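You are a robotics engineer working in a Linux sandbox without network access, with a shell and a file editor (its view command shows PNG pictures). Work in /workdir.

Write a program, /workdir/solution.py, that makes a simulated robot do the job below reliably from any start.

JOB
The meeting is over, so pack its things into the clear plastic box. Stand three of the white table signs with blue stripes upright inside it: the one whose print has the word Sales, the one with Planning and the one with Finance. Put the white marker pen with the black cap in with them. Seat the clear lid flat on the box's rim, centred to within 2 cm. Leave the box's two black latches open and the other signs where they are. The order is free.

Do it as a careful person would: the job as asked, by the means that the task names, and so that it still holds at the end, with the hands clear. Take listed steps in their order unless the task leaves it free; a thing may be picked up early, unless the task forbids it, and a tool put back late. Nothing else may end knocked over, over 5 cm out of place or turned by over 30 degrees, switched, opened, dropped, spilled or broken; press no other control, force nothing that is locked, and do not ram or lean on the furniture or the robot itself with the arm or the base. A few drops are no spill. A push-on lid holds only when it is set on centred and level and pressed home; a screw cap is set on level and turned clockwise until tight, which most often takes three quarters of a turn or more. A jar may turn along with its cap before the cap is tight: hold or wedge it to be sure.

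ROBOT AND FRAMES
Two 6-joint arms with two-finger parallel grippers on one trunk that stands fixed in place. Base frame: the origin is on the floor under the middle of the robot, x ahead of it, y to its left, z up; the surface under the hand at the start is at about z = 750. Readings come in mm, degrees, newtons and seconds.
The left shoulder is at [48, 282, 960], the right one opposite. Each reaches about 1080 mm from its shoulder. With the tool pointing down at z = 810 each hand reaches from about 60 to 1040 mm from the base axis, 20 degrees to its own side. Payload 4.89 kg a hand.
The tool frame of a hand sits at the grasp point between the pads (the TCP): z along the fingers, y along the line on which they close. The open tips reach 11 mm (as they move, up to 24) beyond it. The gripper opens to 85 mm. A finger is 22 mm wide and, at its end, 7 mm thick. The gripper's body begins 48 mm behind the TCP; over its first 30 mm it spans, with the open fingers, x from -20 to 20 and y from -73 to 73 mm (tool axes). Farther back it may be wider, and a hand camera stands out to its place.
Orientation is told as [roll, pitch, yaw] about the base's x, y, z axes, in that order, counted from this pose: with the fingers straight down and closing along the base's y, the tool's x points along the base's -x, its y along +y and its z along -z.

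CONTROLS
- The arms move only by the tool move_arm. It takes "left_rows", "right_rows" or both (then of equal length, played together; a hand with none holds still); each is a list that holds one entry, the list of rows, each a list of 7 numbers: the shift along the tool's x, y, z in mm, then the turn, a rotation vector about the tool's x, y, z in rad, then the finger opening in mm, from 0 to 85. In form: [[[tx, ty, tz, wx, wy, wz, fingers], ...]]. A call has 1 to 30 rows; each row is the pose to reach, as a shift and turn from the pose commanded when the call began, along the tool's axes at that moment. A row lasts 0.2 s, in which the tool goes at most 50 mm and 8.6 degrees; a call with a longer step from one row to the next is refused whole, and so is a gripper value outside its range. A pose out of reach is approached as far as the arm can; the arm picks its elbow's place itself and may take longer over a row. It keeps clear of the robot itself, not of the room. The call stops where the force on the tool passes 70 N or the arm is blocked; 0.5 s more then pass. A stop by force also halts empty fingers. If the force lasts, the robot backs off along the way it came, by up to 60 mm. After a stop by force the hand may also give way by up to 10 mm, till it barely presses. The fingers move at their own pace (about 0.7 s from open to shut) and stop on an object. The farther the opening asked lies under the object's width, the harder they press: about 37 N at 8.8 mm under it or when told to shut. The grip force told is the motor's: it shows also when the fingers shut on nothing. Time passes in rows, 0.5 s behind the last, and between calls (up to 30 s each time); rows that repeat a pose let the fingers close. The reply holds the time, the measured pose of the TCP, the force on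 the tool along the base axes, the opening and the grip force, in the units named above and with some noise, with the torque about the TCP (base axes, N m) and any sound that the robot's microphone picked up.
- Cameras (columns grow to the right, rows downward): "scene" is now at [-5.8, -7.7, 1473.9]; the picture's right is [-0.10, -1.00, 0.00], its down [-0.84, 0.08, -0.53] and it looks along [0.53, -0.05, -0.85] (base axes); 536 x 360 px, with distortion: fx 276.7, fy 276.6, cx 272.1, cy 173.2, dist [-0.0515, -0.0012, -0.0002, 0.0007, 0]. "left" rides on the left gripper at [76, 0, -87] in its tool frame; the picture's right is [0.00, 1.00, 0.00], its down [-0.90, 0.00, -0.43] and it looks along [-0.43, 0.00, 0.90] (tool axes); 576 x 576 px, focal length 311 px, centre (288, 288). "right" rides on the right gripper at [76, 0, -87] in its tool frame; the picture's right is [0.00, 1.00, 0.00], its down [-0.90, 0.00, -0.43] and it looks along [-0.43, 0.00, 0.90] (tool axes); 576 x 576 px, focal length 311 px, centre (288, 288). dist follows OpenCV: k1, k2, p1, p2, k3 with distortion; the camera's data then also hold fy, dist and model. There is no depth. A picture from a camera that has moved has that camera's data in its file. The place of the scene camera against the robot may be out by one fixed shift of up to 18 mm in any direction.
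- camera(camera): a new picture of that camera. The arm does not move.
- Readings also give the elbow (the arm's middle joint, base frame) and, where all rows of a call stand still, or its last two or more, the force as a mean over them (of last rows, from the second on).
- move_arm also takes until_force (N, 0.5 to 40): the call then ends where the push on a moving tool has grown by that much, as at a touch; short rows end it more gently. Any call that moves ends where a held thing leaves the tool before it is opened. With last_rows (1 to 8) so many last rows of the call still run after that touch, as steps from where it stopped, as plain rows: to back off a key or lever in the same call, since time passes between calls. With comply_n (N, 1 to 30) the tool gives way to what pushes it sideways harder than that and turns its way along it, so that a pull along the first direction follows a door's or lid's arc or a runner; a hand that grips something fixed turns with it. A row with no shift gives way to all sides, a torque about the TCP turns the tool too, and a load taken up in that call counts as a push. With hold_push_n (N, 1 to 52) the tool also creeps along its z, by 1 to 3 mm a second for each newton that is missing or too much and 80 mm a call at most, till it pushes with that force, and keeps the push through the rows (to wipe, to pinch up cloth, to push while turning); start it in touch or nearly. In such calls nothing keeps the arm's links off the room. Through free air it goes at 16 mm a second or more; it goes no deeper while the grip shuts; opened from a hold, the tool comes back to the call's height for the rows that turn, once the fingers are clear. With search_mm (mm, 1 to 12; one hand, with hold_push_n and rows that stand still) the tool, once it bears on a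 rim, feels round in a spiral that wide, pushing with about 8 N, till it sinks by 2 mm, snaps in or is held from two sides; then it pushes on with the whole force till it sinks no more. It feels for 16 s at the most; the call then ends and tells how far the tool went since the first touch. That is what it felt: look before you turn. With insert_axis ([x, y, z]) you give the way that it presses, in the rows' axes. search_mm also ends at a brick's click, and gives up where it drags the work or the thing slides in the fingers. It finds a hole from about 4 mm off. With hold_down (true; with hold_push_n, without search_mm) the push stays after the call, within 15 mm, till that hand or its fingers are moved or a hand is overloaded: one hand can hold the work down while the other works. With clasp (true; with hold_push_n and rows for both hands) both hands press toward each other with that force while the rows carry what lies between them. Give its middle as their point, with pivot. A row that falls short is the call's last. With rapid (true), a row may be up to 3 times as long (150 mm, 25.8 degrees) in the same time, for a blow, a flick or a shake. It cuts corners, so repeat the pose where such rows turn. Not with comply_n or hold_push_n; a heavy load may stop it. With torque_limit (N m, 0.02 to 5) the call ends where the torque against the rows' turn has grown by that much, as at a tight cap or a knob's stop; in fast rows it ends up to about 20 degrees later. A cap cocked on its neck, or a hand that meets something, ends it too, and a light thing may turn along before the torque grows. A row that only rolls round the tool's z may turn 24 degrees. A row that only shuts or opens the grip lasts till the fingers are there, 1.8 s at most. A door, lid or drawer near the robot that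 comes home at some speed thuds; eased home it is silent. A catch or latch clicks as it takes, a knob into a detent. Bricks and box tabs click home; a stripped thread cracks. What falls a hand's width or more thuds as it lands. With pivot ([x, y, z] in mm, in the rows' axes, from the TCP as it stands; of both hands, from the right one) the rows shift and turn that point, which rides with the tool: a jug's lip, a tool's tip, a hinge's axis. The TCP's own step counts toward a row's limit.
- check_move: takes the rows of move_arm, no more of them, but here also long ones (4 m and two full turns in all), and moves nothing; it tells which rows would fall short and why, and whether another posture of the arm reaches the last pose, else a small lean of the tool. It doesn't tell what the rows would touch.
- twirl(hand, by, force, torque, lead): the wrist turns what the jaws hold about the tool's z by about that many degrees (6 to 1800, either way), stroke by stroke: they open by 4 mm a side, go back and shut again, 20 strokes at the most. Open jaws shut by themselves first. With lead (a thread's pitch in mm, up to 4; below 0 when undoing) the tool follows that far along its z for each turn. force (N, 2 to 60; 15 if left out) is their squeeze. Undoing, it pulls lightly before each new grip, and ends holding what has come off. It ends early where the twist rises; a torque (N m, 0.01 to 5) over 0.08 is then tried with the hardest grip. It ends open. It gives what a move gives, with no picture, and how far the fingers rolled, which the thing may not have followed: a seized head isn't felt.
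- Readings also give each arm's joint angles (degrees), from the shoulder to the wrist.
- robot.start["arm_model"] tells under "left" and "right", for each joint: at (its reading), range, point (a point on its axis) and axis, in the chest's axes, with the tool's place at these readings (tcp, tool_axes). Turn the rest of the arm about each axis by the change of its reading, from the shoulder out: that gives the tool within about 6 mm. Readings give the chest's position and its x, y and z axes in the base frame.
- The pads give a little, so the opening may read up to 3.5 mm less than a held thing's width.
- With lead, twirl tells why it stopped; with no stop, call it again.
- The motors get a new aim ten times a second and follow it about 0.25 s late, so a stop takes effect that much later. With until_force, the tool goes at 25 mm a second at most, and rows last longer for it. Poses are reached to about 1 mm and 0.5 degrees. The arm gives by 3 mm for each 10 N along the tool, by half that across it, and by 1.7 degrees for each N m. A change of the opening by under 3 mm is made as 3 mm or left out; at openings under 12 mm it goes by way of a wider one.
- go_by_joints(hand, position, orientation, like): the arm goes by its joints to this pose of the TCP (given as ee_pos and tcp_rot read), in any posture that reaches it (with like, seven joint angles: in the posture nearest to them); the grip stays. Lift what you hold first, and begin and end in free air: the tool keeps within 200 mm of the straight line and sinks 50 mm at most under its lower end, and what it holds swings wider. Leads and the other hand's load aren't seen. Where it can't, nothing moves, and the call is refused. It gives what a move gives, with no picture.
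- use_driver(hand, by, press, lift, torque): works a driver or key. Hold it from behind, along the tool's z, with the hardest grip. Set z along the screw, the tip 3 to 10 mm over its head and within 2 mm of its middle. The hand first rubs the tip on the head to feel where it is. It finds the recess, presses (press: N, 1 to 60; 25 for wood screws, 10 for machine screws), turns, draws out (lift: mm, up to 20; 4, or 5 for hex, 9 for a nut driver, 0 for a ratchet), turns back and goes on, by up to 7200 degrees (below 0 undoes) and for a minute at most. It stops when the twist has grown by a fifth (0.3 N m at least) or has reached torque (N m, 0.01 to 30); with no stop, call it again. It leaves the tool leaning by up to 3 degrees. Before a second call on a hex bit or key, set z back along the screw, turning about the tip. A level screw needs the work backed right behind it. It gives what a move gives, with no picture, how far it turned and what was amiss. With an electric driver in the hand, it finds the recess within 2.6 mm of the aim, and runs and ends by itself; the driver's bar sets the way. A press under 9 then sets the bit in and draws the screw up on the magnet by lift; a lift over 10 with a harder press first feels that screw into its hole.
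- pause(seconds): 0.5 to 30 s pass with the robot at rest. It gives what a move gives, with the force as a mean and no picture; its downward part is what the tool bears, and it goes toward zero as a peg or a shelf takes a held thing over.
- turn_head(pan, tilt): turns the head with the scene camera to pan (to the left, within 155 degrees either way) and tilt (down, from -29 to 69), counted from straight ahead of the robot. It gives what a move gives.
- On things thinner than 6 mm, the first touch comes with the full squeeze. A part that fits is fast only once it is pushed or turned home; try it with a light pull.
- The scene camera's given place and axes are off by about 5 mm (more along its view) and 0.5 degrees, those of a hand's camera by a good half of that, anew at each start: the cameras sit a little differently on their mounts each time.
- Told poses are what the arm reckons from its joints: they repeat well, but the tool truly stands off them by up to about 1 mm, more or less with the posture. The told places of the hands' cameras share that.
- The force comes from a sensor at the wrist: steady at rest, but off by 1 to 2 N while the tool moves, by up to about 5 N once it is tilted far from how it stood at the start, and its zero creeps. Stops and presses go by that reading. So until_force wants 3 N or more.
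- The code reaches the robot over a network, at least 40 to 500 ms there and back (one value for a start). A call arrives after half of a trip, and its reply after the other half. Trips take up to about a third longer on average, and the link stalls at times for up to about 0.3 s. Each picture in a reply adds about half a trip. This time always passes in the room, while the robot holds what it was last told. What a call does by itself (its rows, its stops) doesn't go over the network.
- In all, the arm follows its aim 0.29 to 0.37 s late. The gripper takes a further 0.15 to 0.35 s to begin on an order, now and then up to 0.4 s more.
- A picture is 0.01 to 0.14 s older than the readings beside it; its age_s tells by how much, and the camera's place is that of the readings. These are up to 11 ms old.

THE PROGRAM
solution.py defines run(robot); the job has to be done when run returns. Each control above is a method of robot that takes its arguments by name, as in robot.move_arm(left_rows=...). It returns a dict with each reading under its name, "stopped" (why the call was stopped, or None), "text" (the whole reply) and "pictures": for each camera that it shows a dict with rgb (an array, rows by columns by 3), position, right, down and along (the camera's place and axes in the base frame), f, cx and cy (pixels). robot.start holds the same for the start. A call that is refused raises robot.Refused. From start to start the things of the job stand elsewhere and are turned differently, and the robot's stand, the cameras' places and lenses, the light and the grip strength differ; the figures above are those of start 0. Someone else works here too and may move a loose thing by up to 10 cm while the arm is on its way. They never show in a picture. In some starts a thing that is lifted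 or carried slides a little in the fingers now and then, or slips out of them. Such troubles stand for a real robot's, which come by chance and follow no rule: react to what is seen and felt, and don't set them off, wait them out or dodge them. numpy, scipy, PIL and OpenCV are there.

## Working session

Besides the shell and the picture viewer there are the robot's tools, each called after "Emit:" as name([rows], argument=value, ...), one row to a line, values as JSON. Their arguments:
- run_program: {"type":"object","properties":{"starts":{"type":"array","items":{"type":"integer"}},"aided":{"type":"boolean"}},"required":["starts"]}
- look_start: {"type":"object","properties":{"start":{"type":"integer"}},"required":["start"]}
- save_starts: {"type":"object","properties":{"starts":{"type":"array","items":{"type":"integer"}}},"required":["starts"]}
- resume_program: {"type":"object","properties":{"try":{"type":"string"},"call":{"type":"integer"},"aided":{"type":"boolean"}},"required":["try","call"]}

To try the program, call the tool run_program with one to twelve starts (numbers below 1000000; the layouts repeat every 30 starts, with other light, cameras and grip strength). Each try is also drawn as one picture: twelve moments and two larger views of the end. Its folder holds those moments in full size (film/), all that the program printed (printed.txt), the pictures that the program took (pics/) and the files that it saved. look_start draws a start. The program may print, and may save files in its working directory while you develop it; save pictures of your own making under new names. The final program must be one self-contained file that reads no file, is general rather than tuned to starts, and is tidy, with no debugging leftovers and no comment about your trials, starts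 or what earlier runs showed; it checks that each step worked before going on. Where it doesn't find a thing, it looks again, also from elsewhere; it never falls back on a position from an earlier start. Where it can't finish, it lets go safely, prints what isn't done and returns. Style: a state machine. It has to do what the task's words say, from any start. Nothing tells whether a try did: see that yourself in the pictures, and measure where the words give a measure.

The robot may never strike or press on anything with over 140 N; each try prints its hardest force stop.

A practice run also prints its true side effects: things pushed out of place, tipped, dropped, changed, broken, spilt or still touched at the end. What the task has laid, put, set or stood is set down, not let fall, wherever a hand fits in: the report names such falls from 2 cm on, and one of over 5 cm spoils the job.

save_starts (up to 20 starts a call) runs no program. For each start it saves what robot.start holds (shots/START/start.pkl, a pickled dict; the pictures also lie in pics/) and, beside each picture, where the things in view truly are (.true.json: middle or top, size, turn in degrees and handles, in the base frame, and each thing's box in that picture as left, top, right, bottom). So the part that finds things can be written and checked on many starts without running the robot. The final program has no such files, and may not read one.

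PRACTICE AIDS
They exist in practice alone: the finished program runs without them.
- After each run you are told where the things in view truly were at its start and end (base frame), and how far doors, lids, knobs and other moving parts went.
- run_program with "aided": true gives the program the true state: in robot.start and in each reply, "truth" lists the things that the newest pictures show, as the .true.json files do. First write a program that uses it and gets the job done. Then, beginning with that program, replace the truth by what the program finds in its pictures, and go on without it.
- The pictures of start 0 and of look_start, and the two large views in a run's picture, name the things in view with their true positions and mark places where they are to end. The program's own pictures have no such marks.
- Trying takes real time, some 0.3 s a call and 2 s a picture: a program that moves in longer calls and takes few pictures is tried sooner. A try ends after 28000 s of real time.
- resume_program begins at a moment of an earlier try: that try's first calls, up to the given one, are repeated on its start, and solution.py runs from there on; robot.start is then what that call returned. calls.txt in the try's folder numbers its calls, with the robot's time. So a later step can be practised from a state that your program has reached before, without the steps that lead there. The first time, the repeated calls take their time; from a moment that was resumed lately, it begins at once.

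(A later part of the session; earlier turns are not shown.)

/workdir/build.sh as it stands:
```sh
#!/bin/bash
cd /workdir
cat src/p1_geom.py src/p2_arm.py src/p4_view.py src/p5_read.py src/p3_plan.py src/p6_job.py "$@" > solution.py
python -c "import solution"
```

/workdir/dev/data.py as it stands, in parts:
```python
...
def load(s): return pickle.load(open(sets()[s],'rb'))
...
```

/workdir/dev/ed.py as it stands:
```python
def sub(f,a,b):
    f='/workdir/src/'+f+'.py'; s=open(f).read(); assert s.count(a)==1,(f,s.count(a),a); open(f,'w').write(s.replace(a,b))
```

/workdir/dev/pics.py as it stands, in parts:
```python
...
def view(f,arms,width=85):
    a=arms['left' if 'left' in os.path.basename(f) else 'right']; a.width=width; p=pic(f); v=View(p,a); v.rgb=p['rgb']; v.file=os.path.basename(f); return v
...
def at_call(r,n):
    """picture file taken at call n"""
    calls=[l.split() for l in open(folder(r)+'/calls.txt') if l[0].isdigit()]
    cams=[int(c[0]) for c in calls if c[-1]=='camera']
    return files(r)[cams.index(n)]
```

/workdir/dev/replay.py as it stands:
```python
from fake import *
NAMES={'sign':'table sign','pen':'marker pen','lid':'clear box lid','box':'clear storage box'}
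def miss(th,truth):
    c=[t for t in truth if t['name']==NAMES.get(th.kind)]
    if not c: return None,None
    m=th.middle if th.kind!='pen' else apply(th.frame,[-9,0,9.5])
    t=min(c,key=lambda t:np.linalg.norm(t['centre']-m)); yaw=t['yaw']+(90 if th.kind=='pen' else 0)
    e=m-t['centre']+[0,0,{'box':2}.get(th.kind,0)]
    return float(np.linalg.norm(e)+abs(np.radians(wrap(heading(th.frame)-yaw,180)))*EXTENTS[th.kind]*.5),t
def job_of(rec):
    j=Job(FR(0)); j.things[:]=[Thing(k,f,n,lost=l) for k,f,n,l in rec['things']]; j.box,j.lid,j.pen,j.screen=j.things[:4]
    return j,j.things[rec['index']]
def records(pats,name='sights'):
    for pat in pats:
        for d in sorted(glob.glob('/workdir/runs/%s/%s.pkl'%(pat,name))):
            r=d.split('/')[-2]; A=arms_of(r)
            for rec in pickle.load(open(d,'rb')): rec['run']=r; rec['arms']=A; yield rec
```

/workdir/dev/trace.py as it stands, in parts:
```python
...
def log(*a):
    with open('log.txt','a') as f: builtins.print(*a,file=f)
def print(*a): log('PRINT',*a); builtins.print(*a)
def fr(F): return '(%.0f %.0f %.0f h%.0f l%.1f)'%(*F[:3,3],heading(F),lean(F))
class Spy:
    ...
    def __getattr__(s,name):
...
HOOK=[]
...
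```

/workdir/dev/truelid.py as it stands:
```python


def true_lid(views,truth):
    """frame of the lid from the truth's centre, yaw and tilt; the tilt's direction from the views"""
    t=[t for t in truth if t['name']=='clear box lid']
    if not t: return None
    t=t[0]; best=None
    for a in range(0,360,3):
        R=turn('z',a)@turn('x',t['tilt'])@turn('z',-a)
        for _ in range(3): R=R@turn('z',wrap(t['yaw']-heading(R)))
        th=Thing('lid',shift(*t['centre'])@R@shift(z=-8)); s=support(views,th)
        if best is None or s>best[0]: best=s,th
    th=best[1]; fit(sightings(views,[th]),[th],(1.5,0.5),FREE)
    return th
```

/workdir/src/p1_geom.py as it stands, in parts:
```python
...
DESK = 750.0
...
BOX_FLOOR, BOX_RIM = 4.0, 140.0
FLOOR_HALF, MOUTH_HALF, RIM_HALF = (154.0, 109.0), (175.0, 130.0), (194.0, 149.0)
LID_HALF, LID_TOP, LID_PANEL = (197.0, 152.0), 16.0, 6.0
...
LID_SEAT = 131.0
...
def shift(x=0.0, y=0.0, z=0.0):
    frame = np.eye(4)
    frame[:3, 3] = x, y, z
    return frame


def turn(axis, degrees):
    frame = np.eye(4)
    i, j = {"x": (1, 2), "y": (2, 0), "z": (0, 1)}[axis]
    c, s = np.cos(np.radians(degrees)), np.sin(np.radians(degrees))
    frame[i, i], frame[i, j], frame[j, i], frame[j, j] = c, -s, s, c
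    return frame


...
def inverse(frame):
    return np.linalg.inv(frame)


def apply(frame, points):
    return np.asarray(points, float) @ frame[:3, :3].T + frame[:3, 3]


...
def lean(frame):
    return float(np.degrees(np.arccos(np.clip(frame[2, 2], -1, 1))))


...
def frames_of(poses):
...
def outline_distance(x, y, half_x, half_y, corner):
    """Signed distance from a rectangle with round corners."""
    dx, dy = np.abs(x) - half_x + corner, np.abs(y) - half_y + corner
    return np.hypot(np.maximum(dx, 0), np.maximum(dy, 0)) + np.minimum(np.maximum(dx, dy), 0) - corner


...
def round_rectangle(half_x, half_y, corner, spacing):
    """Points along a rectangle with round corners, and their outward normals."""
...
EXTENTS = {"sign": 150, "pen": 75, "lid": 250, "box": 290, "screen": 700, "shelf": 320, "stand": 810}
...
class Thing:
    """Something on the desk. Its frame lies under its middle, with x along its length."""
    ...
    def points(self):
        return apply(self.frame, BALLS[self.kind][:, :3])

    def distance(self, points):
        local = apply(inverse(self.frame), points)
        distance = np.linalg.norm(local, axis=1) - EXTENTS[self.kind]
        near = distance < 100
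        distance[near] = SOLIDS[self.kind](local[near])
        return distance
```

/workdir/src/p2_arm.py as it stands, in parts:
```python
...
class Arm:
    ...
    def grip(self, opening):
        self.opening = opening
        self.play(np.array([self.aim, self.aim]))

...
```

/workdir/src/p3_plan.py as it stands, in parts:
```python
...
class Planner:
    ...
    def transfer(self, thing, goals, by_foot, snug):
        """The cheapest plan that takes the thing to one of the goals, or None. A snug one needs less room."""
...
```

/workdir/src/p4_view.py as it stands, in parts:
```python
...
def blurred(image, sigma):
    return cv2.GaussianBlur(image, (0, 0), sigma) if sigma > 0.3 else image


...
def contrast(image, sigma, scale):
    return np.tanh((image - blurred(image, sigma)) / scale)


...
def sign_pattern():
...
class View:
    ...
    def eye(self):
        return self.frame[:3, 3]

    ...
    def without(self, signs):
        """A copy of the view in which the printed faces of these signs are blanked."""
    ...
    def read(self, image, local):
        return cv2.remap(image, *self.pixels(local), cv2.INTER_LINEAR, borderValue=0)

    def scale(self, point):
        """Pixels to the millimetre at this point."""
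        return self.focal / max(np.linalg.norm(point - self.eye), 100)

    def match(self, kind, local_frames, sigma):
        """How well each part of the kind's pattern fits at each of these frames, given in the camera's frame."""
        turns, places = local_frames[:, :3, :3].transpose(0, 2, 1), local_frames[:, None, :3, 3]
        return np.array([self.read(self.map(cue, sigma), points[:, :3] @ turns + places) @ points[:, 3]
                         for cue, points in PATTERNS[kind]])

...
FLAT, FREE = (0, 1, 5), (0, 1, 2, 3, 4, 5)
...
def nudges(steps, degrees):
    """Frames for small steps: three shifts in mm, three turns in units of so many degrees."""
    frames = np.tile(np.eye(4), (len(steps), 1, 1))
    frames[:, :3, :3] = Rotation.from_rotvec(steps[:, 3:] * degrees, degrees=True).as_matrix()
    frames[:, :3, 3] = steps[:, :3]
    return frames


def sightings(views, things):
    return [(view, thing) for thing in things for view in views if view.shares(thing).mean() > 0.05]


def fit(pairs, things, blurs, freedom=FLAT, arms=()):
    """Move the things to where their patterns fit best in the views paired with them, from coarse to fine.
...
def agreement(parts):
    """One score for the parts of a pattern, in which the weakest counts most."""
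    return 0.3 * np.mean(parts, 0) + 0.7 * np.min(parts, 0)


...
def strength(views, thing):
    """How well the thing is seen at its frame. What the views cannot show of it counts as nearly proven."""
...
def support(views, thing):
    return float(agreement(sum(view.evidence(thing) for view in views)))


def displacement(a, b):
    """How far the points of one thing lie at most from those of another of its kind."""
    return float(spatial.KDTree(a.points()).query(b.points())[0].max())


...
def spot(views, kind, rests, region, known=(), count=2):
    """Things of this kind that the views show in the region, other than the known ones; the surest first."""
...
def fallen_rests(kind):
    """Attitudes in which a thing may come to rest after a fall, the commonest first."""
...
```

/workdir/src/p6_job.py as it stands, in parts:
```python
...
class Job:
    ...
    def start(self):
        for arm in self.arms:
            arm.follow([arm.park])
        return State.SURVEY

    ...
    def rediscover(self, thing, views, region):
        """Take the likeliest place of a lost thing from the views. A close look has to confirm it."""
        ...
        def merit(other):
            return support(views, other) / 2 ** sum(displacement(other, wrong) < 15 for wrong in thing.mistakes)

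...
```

```bash
cd /workdir && cat > dev/liddata.py <<'EOF'
from replay import *
exec(open('/workdir/dev/truelid.py').read())
def cases(pats):
    out=[]
    for rec in records(pats,'reds'):
        if rec['things'][rec['index']][0]!='lid': continue
        rec['files']=[at_call(rec['run'],n) for _,_,n in rec['views']]
        out.append(rec)
    return out
def views_of(rec): return [view(f,rec['arms']) for f in rec['files']]
if __name__=='__main__':
    C=cases(['033_start*','032_start*']); keep=[]
    # group records of one fall
    groups={}
    for c in C:
        t=[t for t in c['truth'] if t['name']=='clear box lid']
        if t: groups.setdefault((c['run'],tuple(np.round(np.array(t[0]['centre'])/6))),[]).append(c)
    for k,g in groups.items():
        best=max(g,key=lambda c:len(c['views'])); V=views_of(best); th=true_lid(V,best['truth'])
        for c in g: c['true']=th.frame; c.pop('arms_',None)
        box=[f for kd,f,n,l in g[0]['things'] if kd=='box'][0]
        loc=inverse(box)@th.frame; n=loc[:3,2]
        print(k[0],[len(c['views']) for c in g],fr(th.frame),'local',loc[:3,3].round(),'down dir %.0f'%np.degrees(np.arctan2(n[1],n[0])),'in lid %.0f'%np.degrees(np.arctan2(-loc[2,1],-loc[2,0])),'low %.0f'%th.lowest,'str',[round(strength(views_of(c),th),2) for c in g[:3]],'gap %.0f'%Thing('box',box).distance(th.points()).min())
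        keep+=g
    pickle.dump(keep,open('/tmp/lidcases.pkl','wb'))
EOF
./py dev/liddata.py; python dev/odd.py '033_start*' | grep "PRINT\|None\|DESK" | grep -v slipped
```

```text
033_start10 [3, 6] (451 -92 825 h-22 l28.6) local [-313.  121.   75.] down dir 158 in lid -89 low 754 str [0.51, 0.44] gap 5
033_start10 [3, 6, 3, 6] (477 -88 823 h-9 l29.0) local [-308.   94.   73.] down dir 171 in lid -89 low 752 str [0.61, 0.5, 0.54] gap 5
033_start10 [3, 6] (496 -63 831 h-2 l32.4) local [-284.   74.   81.] down dir 178 in lid -90 low 752 str [0.53, 0.51] gap 4
033_start11 [3, 6] (470 -69 848 h38 l25.4) local [-289.   52.   98.] down dir 179 in lid -131 low 753 str [0.45, 0.53] gap 6
033_start11 [3, 6] (485 36 893 h61 l1.7) local [-185.   36.  143.] down dir -179 in lid -149 low 886 str [0.57, 0.53] gap 5
033_start11 [3, 6] (488 50 895 h63 l1.9) local [-172.   31.  145.] down dir 163 in lid -169 low 888 str [0.63, 0.53] gap 7
033_start12 [3, 6] (572 -286 750 h3 l0.1) local [-406.   52.    0.] down dir -99 in lid -12 low 750 str [0.72, 0.68] gap 87
033_start12 [3, 6] (561 -197 824 h-11 l29.0) local [-318.   62.   74.] down dir 168 in lid -90 low 753 str [0.65, 0.56] gap 6
033_start12 [3, 6] (584 -69 893 h34 l2.2) local [-190.   38.  143.] down dir -174 in lid -117 low 885 str [0.55, 0.53] gap 5
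033_start13 [3, 6] (502 -202 839 h32 l23.7) local [-323.   69.   89.] down dir 179 in lid -125 low 752 str [0.46, 0.47] gap 5
033_start13 [3, 6] (523 -176 846 h48 l24.5) local [-297.   49.   96.] down dir 179 in lid -141 low 752 str [0.69, 0.6] gap 4
033_start13 [3, 6] (515 -190 842 h49 l23.3) local [-311.   57.   92.] down dir 178 in lid -143 low 752 str [0.76, 0.55] gap 2
033_start14 [3, 6] (526 -286 752 h14 l0.7) local [-409.   48.    2.] down dir 126 in lid -158 low 749 str [0.74, 0.7] gap 69
033_start14 [3, 6] (533 -198 839 h-33 l23.9) local [-321.   40.   89.] down dir 176 in lid -58 low 752 str [0.45, 0.44] gap 2
033_start14 [3, 6] (505 -210 823 h-19 l28.9) local [-332.   67.   73.] down dir 160 in lid -90 low 752 str [0.68, 0.7] gap 5
033_start15 [3, 6] (450 -116 823 h-11 l29.0) local [-310.   82.   73.] down dir 175 in lid -89 low 752 str [0.58, 0.59] gap 5
033_start15 [3, 6] (497 27 894 h34 l1.5) local [-163.   49.  144.] down dir 178 in lid -131 low 888 str [0.51, 0.5] gap 5
033_start15 [3, 6] (513 66 895 h45 l1.4) local [-123.   36.  145.] down dir 150 in lid -171 low 890 str [0.47, 0.45] gap 7
033_start2 [3, 6] (550 -106 832 h26 l23.3) local [-344.   66.   82.] down dir -179 in lid -117 low 751 str [0.69, 0.54] gap 4
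033_start2 [3, 6] (544 -72 841 h31 l24.5) local [-309.   71.   91.] down dir 178 in lid -124 low 751 str [0.59, 0.51] gap 3
033_start2 [3, 6] (548 -69 841 h66 l24.1) local [-307.   69.   91.] down dir 179 in lid -158 low 751 str [0.45, 0.45] gap 2
033_start9 [3, 6] (502 -183 833 h62 l25.1) local [-295.  204.   83.] down dir 135 in lid -180 low 752 str [0.6, 0.48] gap 13
033_start9 [3, 6] (481 -185 830 h66 l24.2) local [-292.  224.   80.] down dir 139 in lid -179 low 751 str [0.52, 0.51] gap 13
033_start9 [3, 6] (456 -175 836 h97 l22.5) local [-273.  246.   86.] down dir 145 in lid 158 low 751 str [0.41, 0.49] gap 11
032_start0 [3] (660 235 896 h-88 l0.1) local [-29.   2. 146.] down dir -67 in lid 108 low 895 str [0.58] gap 9
032_start0 [3] (656 239 896 h-89 l0.2) local [-25.   6. 146.] down dir -37 in lid 139 low 895 str [0.62] gap 9
032_start0 [3] (657 251 895 h-91 l0.6) local [-13.   6. 145.] down dir 124 in lid -58 low 893 str [0.62] gap 7
032_start1 [3, 6, 9, 9, 10] (570 -69 849 h45 l25.2) local [-287.  -20.   99.] down dir -178 in lid -147 low 752 str [0.39, 0.33, 0.32] gap 2
032_start1 [3, 6] (529 -93 837 h63 l23.4) local [-320.   13.   87.] down dir 180 in lid -166 low 752 str [0.53, 0.45] gap 2
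032_start1 [3] (585 134 896 h73 l0.2) local [-88.   4. 146.] down dir -179 in lid -174 low 895 str [0.57] gap 8
032_start3 [3, 6, 9, 9, 10, 10, 10] (531 -71 836 h21 l25.5) local [-317.   79.   86.] down dir 179 in lid -112 low 751 str [0.49, 0.31, 0.28] gap 4
032_start4 [3] (412 -168 836 h48 l25.5) local [-271.  224.   86.] down dir 120 in lid -180 low 753 str [0.48] gap 10
032_start5 [3] (438 -143 823 h-9 l28.9) local [-313.   86.   73.] down dir 170 in lid -90 low 751 str [0.7] gap 4
032_start5 [3] (506 122 895 h75 l0.2) local [-49.  15. 145.] down dir 117 in lid 132 low 895 str [0.59] gap 8
032_start5 [3] (510 130 896 h77 l0.2) local [-39.   9. 146.] down dir -174 in lid -161 low 895 str [0.6] gap 9
032_start6 [3] (586 -6 894 h61 l1.7) local [-139.   28.  144.] down dir 153 in lid 176 low 889 str [0.56] gap 6
032_start6 [3] (600 44 895 h68 l0.2) local [-88.  18. 145.] down dir -155 in lid -140 low 894 str [0.58] gap 8
032_start6 [3] (597 51 895 h69 l0.2) local [-82.  21. 145.] down dir -78 in lid -62 low 895 str [0.55] gap 8
032_start7 [3, 6, 9, 9, 10, 10, 10] (559 -212 835 h27 l23.6) local [-333.   63.   85.] down dir -179 in lid -118 low 752 str [0.31, 0.26, 0.27] gap 4
032_start8 [3] (530 -260 750 h8 l0.1) local [-374.  287.    0.] down dir -22 in lid 83 low 750 str [0.7] gap 102
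032_start8 [3] (615 53 894 h81 l1.5) local [-119.   86.  144.] down dir 134 in lid 167 low 888 str [0.58] gap 6
032_start8 [3] (617 68 894 h84 l1.5) local [-105.   78.  144.] down dir 134 in lid 164 low 888 str [0.56] gap 6
032_start8 [3] (633 148 895 h101 l1.2) local [-39.  32. 145.] down dir 132 in lid 143 low 890 str [0.55] gap 5
```

```bash
cd /workdir && cat > /tmp/t10.py <<'EOF'
from liddata import *
C=[c for c in pickle.load(open('/tmp/lidcases.pkl','rb')) if lean(c['true'])>10 and len(c['views'])==3 and c['run'].startswith('033')]
print(len(C))
rows=[]
for c in (C[3],C[8],C[15]):
    v=views_of(c)[0]
    red,green,blue=cv2.split(np.log(blurred(np.float32(v.rgb),0.6)+10))
    b=blue-0.5*red
    A=contrast(blurred(b,1.5),14,0.05); B=blurred(np.abs(v.cues['line']),2)*3-1
    g=lambda m:cv2.cvtColor(np.uint8(np.clip(128+127*m*v.free,0,255)),cv2.COLOR_GRAY2BGR)
    rows.append(np.hstack([v.rgb[...,::-1],g(A),g(B)])[:450])
cv2.imwrite('/tmp/m.png',cv2.resize(np.vstack(rows),None,fx=.85,fy=.85,interpolation=cv2.INTER_AREA))
EOF
./py /tmp/t10.py
```

```text
18
```

View /tmp/m.png

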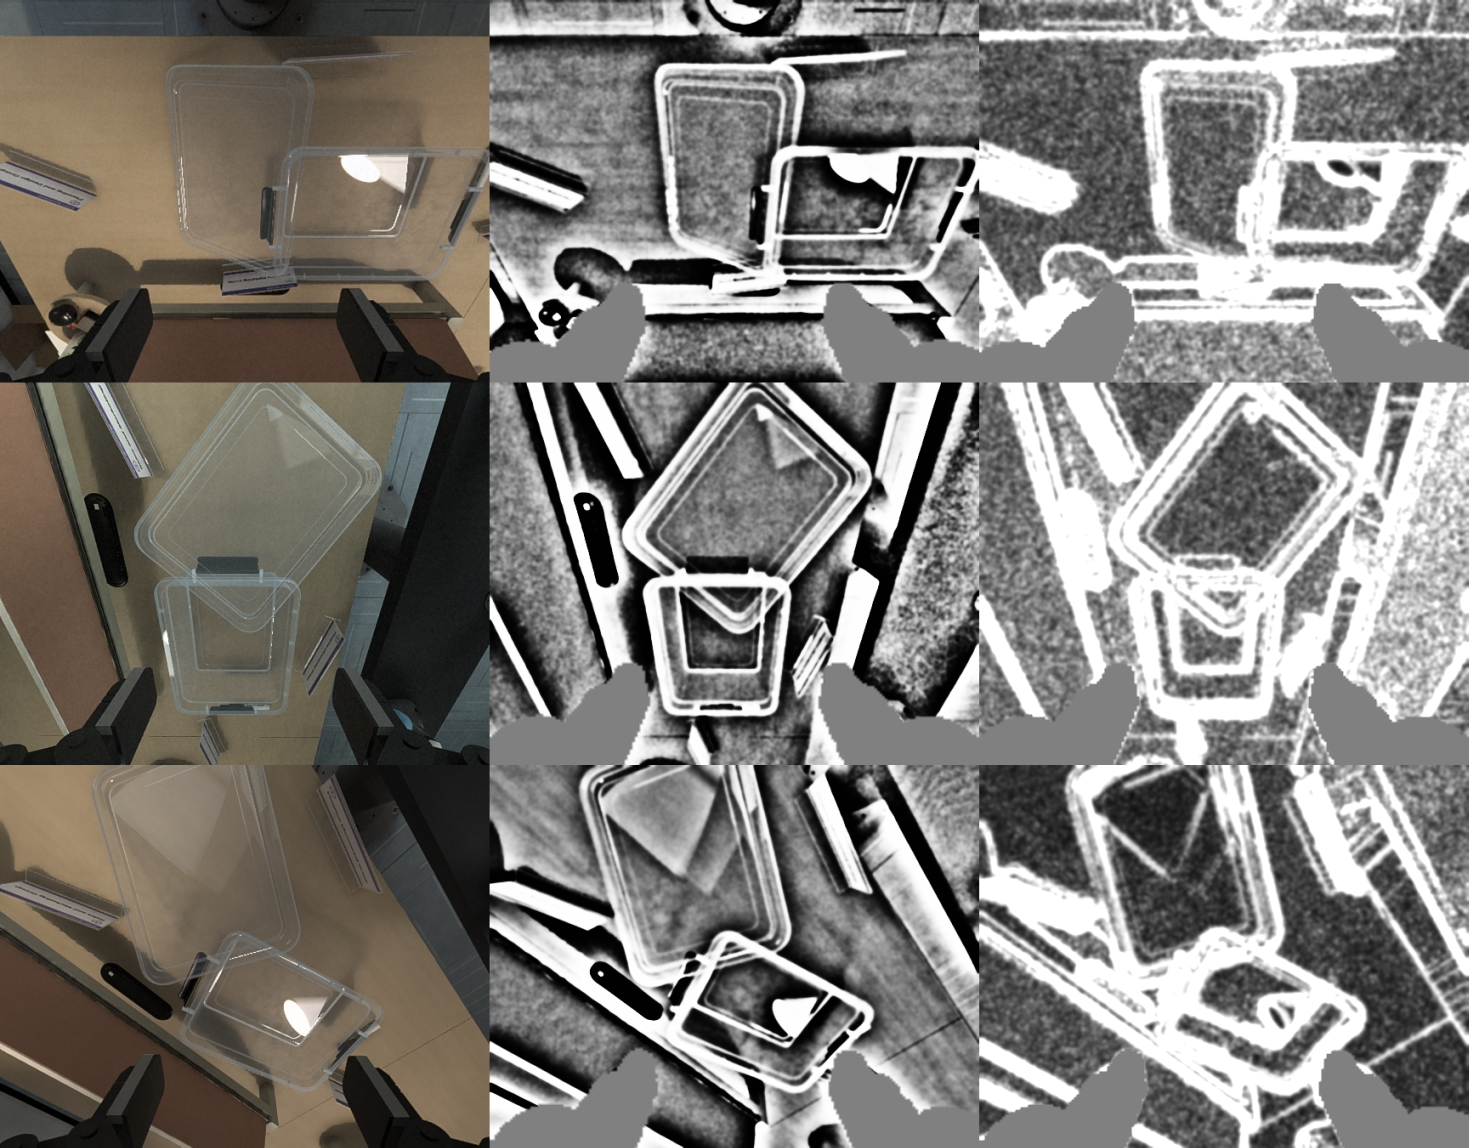

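```bash
cd /workdir && cat > /tmp/e.py <<'EOF'
from ed import sub
sub('p4_view','''    "sign": sign_pattern(), "pen"''','''    "outline": [("haze", part) for part in outline_pattern()],
    "sign": sign_pattern(), "pen"''')
sub('p4_view','''def screen_pattern():''','''def outline_pattern():
    """The four sides of the lid, hazy within and clear without."""
    points, normals = round_rectangle(*LID_HALF, 35, 36)
    inner, outer = (np.c_[points + beyond * normals, np.tile([8, weight], (len(points), 1))]
                    for beyond, weight in ((-7, 2 / len(points)), (9, -2 / len(points))))
    return [np.r_[pair] for pair in zip(np.split(inner, 4), np.split(outer, 4))]


def screen_pattern():''')
sub('p4_view','''            "violet": contrast(''','''            "haze": contrast(blurred(blue - 0.5 * red, 1.5), 14, 0.05),
            "violet": contrast(''')
sub('p4_view','''def distinct(views''','''def leaning_lids(box, count=200000):
    """Frames, spread evenly, of a lid that stands on the desk with its edge and leans on the box."""
    bearing, slope, spin, aside, slack = (
        [0, 18, 0, -260, -25] + stats.qmc.Halton(5, scramble=False).random(count) * [360, 24, 180, 520, 40]).T

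    def reach(half, angle):
        return np.abs(np.c_[np.cos(np.radians(angle)), np.sin(np.radians(angle))]) @ np.subtract(half, 35) + 35

    height = reach(LID_HALF, spin) * np.sin(np.radians(slope))
    out = reach(RIM_HALF, bearing) + (BOX_RIM - height) / np.tan(np.radians(slope)) + slack
    frames = np.tile(np.eye(4), (count, 1, 1))
    frames[:, :3, :3] = Rotation.from_euler("ZYZ", np.c_[bearing, slope, spin], degrees=True).as_matrix()
    frames[:, :3, 3] = Rotation.from_euler("z", bearing[:, None], degrees=True).apply(np.c_[out, aside, height])
    return box.frame @ frames


def sift(views, kind, pattern, frames, count=6):
    """Narrow many frames down to a few things: keep those that fit best, scatter more round them, and so on."""
    random, middle = np.random.default_rng(0), frames[:, :3, 3].mean(0)
    for keep, spread in ((400, 8), (150, 6), (80, 4), (40, 3), (25, 2), (count, 0)):
        scores = np.concatenate([
            agreement(sum(view.match(pattern, inverse(view.frame) @ part, 0.6 * spread * view.scale(middle))
                          for view in views)) for part in np.array_split(frames, 1 + len(frames) // 20000)])
        frames = frames[np.argsort(-scores)[:20 * keep]]
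        cells = np.round(np.c_[frames[:, :3, 3], EXTENTS[kind] * frames[:, :3, 0]] / 30)
        frames = frames[np.sort(np.unique(cells, axis=0, return_index=True)[1])[:keep]]
        if spread:
            steps = np.r_[np.zeros((1, 6)), random.normal(0, spread, (12000 // keep, 6))]
            frames = (frames[:, None] @ nudges(steps, 50 / EXTENTS[kind])).reshape(-1, 4, 4)
    things = [Thing(kind, frame) for frame in frames]
    for thing in things:
        fit(sightings(views, [thing]), [thing], (1.5, 0.5), FREE)
    return things


def distinct(views''')
sub('p1_geom','from scipy import fft, ndimage, optimize, spatial','from scipy import fft, ndimage, optimize, spatial, stats')
EOF
./py /tmp/e.py
cat > /tmp/t11.py <<'EOF'
from liddata import *
import time
C=[c for c in pickle.load(open('/tmp/lidcases.pkl','rb')) if lean(c['true'])>10 and len(c['views']) in eval(sys.argv[1])]
for c in C:
    V=views_of(c); j,_=job_of(c); t0=time.time()
    T=sift(V,'lid','outline',leaning_lids(j.box)); true=Thing('lid',c['true'])
    T.sort(key=lambda t:-support(V,t))
    print(c['run'],len(V),'%.0fs'%(time.time()-t0),'true %.2f %.2f |'%(support(V,true),strength(V,true)),' '.join('%.2f/%.0f'%(support(V,t),displacement(t,true)) for t in T),'' if displacement(T[0],true)<8 else 'MISS',flush=True)
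EOF
./py /tmp/t11.py '(3,)'
```

```text
Traceback (most recent call last):
  File "/tmp/t11.py", line 1, in <module>
    from liddata import *
  File "/workdir/dev/liddata.py", line 1, in <module>
    from replay import *
  File "/workdir/dev/replay.py", line 1, in <module>
    from fake import *
  File "/workdir/dev/fake.py", line 1, in <module>
    from pics import *
  File "/workdir/dev/pics.py", line 4, in <module>
    G=code('p1_geom','p2_arm','p4_view','p5_read','p3_plan','p6_job'); globals().update({k:v for k,v in G.items() if not k.startswith('__')})
  File "/workdir/dev/data.py", line 7, in code
    exec(compile(''.join(open('/workdir/src/'+p+'.py').read() for p in parts),'sol','exec'),m.__dict__); return m.__dict__
    ~~~~^^^^^^^^^^^^^^^^^^^^^^^^^^^^^^^^^^^^^^^^^^^^^^^^^^^^^^^^^^^^^^^^^^^^^^^^^^^^^^^^^^^^^^^^^^^^^^^
  File "sol", line 573, in <module>
  File "sol", line 551, in outline_pattern
ValueError: array split does not result in an equal division
```

```bash
cd /workdir && sed -i 's/zip(np.split(inner, 4), np.split(outer, 4))/zip(np.array_split(inner, 4), np.array_split(outer, 4))/' src/p4_view.py && ./py /tmp/t11.py '(3,)'
```

```text
033_start10 3 3s true 1.52 0.51 | 1.52/1 1.52/1 
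033_start10 3 3s true 1.83 0.61 | 1.84/1 1.84/1 
033_start10 3 3s true 1.61 0.54 | 1.93/2 1.93/2 1.93/2 
033_start10 3 3s true 1.60 0.53 | 1.62/1 1.62/1 
033_start11 3 3s true 1.34 0.45 | 1.40/3 1.40/3 1.40/3 
033_start12 3 3s true 1.96 0.65 | 1.97/1 1.97/1 1.97/1 
033_start13 3 3s true 1.25 0.46 | 1.27/1 
033_start13 3 3s true 2.06 0.69 | 2.07/0 2.06/0 
033_start13 3 3s true 2.21 0.76 | 2.22/1 2.22/1 
033_start14 3 3s true 1.31 0.45 | 1.32/2 1.32/2 1.32/2 1.32/2 
033_start14 3 3s true 2.04 0.68 | 2.04/1 2.04/1 2.04/1 
033_start15 3 3s true 1.73 0.58 | 1.77/1 1.76/1 1.76/1 1.76/1 
033_start2 3 3s true 2.03 0.69 | 2.06/1 2.06/1 2.06/1 2.05/1 2.05/1 
033_start2 3 3s true 1.76 0.59 | 1.77/1 1.77/1 
033_start2 3 3s true 1.18 0.45 | 1.22/1 
033_start9 3 4s true 1.52 0.60 | 1.53/1 1.53/1 1.53/1 1.53/1 1.53/1 
033_start9 3 3s true 1.47 0.52 | 1.47/0 1.47/1 
033_start9 3 3s true 1.18 0.41 | 1.18/1 1.18/1 
032_start1 3 3s true 1.10 0.39 | 1.26/2 1.26/3 1.26/3 1.26/3 1.03/10 0.93/14 
032_start1 3 3s true 1.24 0.53 | 1.26/1 1.26/1 1.26/1 1.26/1 1.26/1 0.53/20 
032_start3 3 3s true 1.15 0.49 | 1.19/1 1.19/1 1.19/1 1.19/1 1.19/1 
032_start4 3 3s true 1.06 0.48 | 1.06/0 1.06/0 1.06/0 0.71/11 0.71/11 0.71/11 
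032_start5 3 3s true 2.03 0.70 | 2.03/0 2.03/0 2.03/0 
032_start7 3 3s true 0.68 0.31 | 0.48/57 0.32/279 0.29/188 0.29/277 0.16/90 0.16/93 MISS
```

```bash
cd /workdir && ./py /tmp/t11.py '(9,10)' ; cat > /tmp/e.py <<'EOF'
from ed import sub
sub('p4_view','''        return [[desk] + [shift(z=DESK + LID_SEAT + rise) for rise in (0, 6, 12)],
                [shift(z=DESK + height) @ turn(axis, slope) for axis, height, slope in (
                    ("x", 138, 3), ("y", 138, 3), ("x", 138, 7), ("y", 138, 6), ("x", 135, 12), ("y", 135, 12),
                    ("x", 80, 32), ("y", 80, 24), ("x", 12, 4), ("y", 12, 3))]]
''','''        perched = shift(z=DESK + LID_SEAT + 7)
        return [[desk, shift(z=DESK + LID_SEAT), shift(z=DESK + BOX_RIM + 4),
                 perched @ turn("x", 3), perched @ turn("y", 2.5)]]
''')
sub('p6_job','''        found = []
        for rests in fallen_rests(thing.kind) if thing.tries else [[shift(z=DESK)]]:
            found += [other for other in spot(views, thing.kind, rests, region, known, 3)
                      if merit(other) > proof and strength(views, other) > 0.5 * proof]
            if any''','''        def guesses():
            for rests in fallen_rests(thing.kind) if thing.tries else [[shift(z=DESK)]]:
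                yield spot(views, thing.kind, rests, region, known, 3)
            if thing is self.lid and not self.box.lost:
                yield sift(views, "lid", "outline", leaning_lids(self.box))

        found = []
        for others in guesses():
            found += [other for other in others
                      if merit(other) > proof and strength(views, other) > 0.5 * proof and self.possible(other)]
            if any''')
sub('p6_job','''    def sight(self, thing, view):''','''    def possible(self, thing):
        """False for a lid that would reach down into the box, or float beside it."""
        if thing.kind != "lid" or self.box.lost:
            return True
        points = apply(inverse(self.box.frame), thing.points())
        over = points[(np.abs(points[:, :2]) < FLOOR_HALF).all(1), 2]
        return over.min() > BOX_RIM - 30 if len(over) else thing.lowest < DESK + 25

    def sight(self, thing, view):''')
sub('p6_job','''        for other in sorted(found + [same], key=lambda other: -strength([view], other) - 0.04 * (other is same)):''','''        found = [other for other in found + [same] if self.possible(other)]
        for other in sorted(found, key=lambda other: -strength([view], other) - 0.04 * (other is same)):''')
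EOF
./py /tmp/e.py
cat > /tmp/t12.py <<'EOF'
from liddata import *
import time
C=[c for c in pickle.load(open('/tmp/lidcases.pkl','rb')) if len(c['views']) in eval(sys.argv[1])]
for c in C:
    V=views_of(c); j,th=job_of(c); t0=time.time(); th.tries=1; th.lost=True
    j.rediscover(th,V,c['region']); true=Thing('lid',c['true'])
    print(c['run'],len(V),'%.0fs'%(time.time()-t0),fr(true.frame),'true %.2f %.2f |'%(support(V,true),strength(V,true)),'lost' if th.lost else '%.2f/%.0f'%(support(V,th),displacement(th,true)),'' if displacement(th,true)<8 else 'MISS '+fr(th.frame),flush=True)
EOF
./py /tmp/t12.py '(3,)'
```

```text
032_start1 9 10s true 2.12 0.32 | 2.33/2 2.33/2 2.33/2 2.33/2 2.33/2 1.04/11 
032_start1 9 8s true 2.23 0.61 | 2.31/2 2.31/2 
032_start1 10 11s true 3.12 0.57 | 3.12/0 3.12/0 3.12/0 3.12/0 3.12/0 3.12/0 
032_start3 9 9s true 1.72 0.28 | 1.85/1 1.85/1 
032_start3 9 8s true 2.18 0.60 | 2.33/3 2.33/3 
032_start3 10 9s true 2.91 0.54 | 2.91/0 2.91/0 2.29/12 
032_start3 10 7s true 3.03 0.60 | 3.10/1 3.10/1 3.10/1 
032_start3 10 7s true 3.04 0.58 | 3.08/1 3.08/1 3.08/1 3.08/1 
032_start7 9 7s true 1.16 0.27 | 0.91/478 0.91/478 0.78/477 0.77/478 0.67/353 0.59/472 MISS
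032_start7 9 8s true 2.32 0.61 | 2.36/2 2.36/2 
032_start7 10 8s true 3.20 0.56 | 3.20/0 3.20/0 3.20/0 3.20/0 
032_start7 10 10s true 3.08 0.65 | 3.11/1 3.11/1 
032_start7 10 10s true 3.16 0.56 | 3.18/1 3.18/1 3.18/1 3.18/1 
033_start10 3 10s (451 -92 825 h-22 l28.6) true 1.52 0.51 | 1.52/1 
033_start10 3 9s (477 -88 823 h-9 l29.0) true 1.83 0.61 | 1.84/1 
033_start10 3 10s (477 -88 823 h-9 l29.0) true 1.61 0.54 | 1.93/2 
033_start10 3 10s (496 -63 831 h-2 l32.4) true 1.60 0.53 | 1.62/1 
033_start11 3 10s (470 -69 848 h38 l25.4) true 1.34 0.45 | 1.40/3 
033_start11 3 5s (485 36 893 h61 l1.7) true 1.68 0.57 | 1.70/1 
033_start11 3 6s (488 50 895 h63 l1.9) true 1.81 0.63 | 1.85/2 
033_start12 3 6s (572 -286 750 h3 l0.1) true 2.14 0.72 | 2.15/1 
033_start12 3 10s (561 -197 824 h-11 l29.0) true 1.96 0.65 | 1.97/1 
033_start12 3 6s (584 -69 893 h34 l2.2) true 1.64 0.55 | 1.66/1 
033_start13 3 10s (502 -202 839 h32 l23.7) true 1.25 0.46 | 1.27/1 
033_start13 3 10s (523 -176 846 h48 l24.5) true 2.06 0.69 | 2.07/0 
033_start13 3 10s (515 -190 842 h49 l23.3) true 2.21 0.76 | 2.22/1 
033_start14 3 7s (526 -286 752 h14 l0.7) true 2.11 0.74 | 2.13/1 
033_start14 3 9s (533 -198 839 h-33 l23.9) true 1.31 0.45 | 1.32/2 
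033_start14 3 9s (505 -210 823 h-19 l28.9) true 2.04 0.68 | 2.04/1 
033_start15 3 10s (450 -116 823 h-11 l29.0) true 1.73 0.58 | 1.77/1 
033_start15 3 6s (497 27 894 h34 l1.5) true 1.53 0.51 | 1.55/2 
033_start15 3 11s (513 66 895 h45 l1.4) true 1.41 0.47 | 1.47/2 
033_start2 3 10s (550 -106 832 h26 l23.3) true 2.03 0.69 | 2.06/1 
033_start2 3 9s (544 -72 841 h31 l24.5) true 1.76 0.59 | 1.77/1 
033_start2 3 10s (548 -69 841 h66 l24.1) true 1.18 0.45 | 1.22/1 
033_start9 3 10s (502 -183 833 h62 l25.1) true 1.52 0.60 | 1.53/1 
033_start9 3 10s (481 -185 830 h66 l24.2) true 1.47 0.52 | 1.47/0 
033_start9 3 9s (456 -175 836 h97 l22.5) true 1.18 0.41 | 1.18/1 
032_start0 3 6s (660 235 896 h-88 l0.1) true 1.68 0.58 | 1.68/0 
032_start0 3 6s (656 239 896 h-89 l0.2) true 1.75 0.62 | 1.75/0 
032_start0 3 6s (657 251 895 h-91 l0.6) true 1.76 0.62 | 1.75/0 
032_start1 3 10s (570 -69 849 h45 l25.2) true 1.10 0.39 | 1.26/2 
032_start1 3 7s (529 -93 837 h63 l23.4) true 1.24 0.53 | 1.26/1 
032_start1 3 5s (585 134 896 h73 l0.2) true 1.52 0.57 | 1.52/0 
032_start3 3 13s (531 -71 836 h21 l25.5) true 1.15 0.49 | 1.19/1 
032_start4 3 10s (412 -168 836 h48 l25.5) true 1.06 0.48 | 1.06/0 
032_start5 3 9s (438 -143 823 h-9 l28.9) true 2.03 0.70 | 2.03/0 
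032_start5 3 6s (506 122 895 h75 l0.2) true 1.66 0.59 | 1.66/0 
032_start5 3 6s (510 130 896 h77 l0.2) true 1.71 0.60 | 1.71/0 
032_start6 3 6s (586 -6 894 h61 l1.7) true 1.41 0.56 | 1.41/0 
032_start6 3 5s (600 44 895 h68 l0.2) true 1.55 0.58 | 1.55/0 
032_start6 3 5s (597 51 895 h69 l0.2) true 1.37 0.55 | 1.37/0 
032_start7 3 8s (559 -212 835 h27 l23.6) true 0.68 0.31 | 0.52/354 MISS (605 107 890 h-90 l1.0)
032_start8 3 5s (530 -260 750 h8 l0.1) true 2.05 0.70 | 2.04/1 
032_start8 3 6s (615 53 894 h81 l1.5) true 1.58 0.58 | 1.57/0 
032_start8 3 4s (617 68 894 h84 l1.5) true 1.37 0.56 | 1.36/0 
032_start8 3 6s (633 148 895 h101 l1.2) true 1.46 0.55 | 1.46/0 
```

```bash
cd /workdir && cat > dev/neardrop.py <<'EOF'


# ======== practice only: signs and pen released on purpose near the box's rim, to exercise the recovery
def install(job):
    sp=job.link.robot; rng=np.random.default_rng(int(abs(sum(sp.start['left_ee_pos'])*10+sp.start['pictures']['left']['rgb'].sum()))%2**31)
    st=dict(load=None,d=None,n=0,did=set()); inner=sp.__getattr__('move_arm')
    def move_arm(**kw):
        arm=job.arm
        if arm.load is not st['load']:
            st['load']=arm.load; st['d']=None
            if arm.load is not None and arm.load.kind!='lid' and arm.load not in st['did'] and job.into_box and rng.random()<0.75:
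                st['d']=rng.uniform(-70,70)
        key=arm.name+'_rows'
        if st['d'] is None or 'until_force' in kw: return inner(**kw)
        rows=[list(r) for r in kw[key][0]]
        F=frames_of(arm.aim); hit=None
        for k,r in enumerate(rows):
            S=np.eye(4); S[:3,:3]=Rotation.from_rotvec(r[3:6]).as_matrix(); S[:3,3]=r[:3]
            L=inverse(job.box.frame)@F@S@inverse(job.transfer.grip.hold)
            if outline_distance(L[0,3],L[1,3],*RIM_HALF,35)<st['d'] and L[2,3]>150: hit=k; break
        if hit is None: return inner(**kw)
        k=max(0,hit-2); d=st['d']; st['d']=None; st['did'].add(arm.load); rows=rows[:k+4]
        for r in rows[k:]: r[6]=arm.load_width+12
        r=inner(**{key:[rows]}); log('   DROP',arm.load.name,'d %.0f'%d,np.round(r[arm.name+'_ee_pos']).tolist())
        r=dict(inner(**{key:[[[0,0,0,0,0,0,0]]*2]})); r['stopped']='the held thing left the tool'
        return r
    sp.move_arm=move_arm
HOOK.append(install)
EOF
./build.sh dev/trace.py dev/neardrop.py && echo ok
```

```text
ok
```

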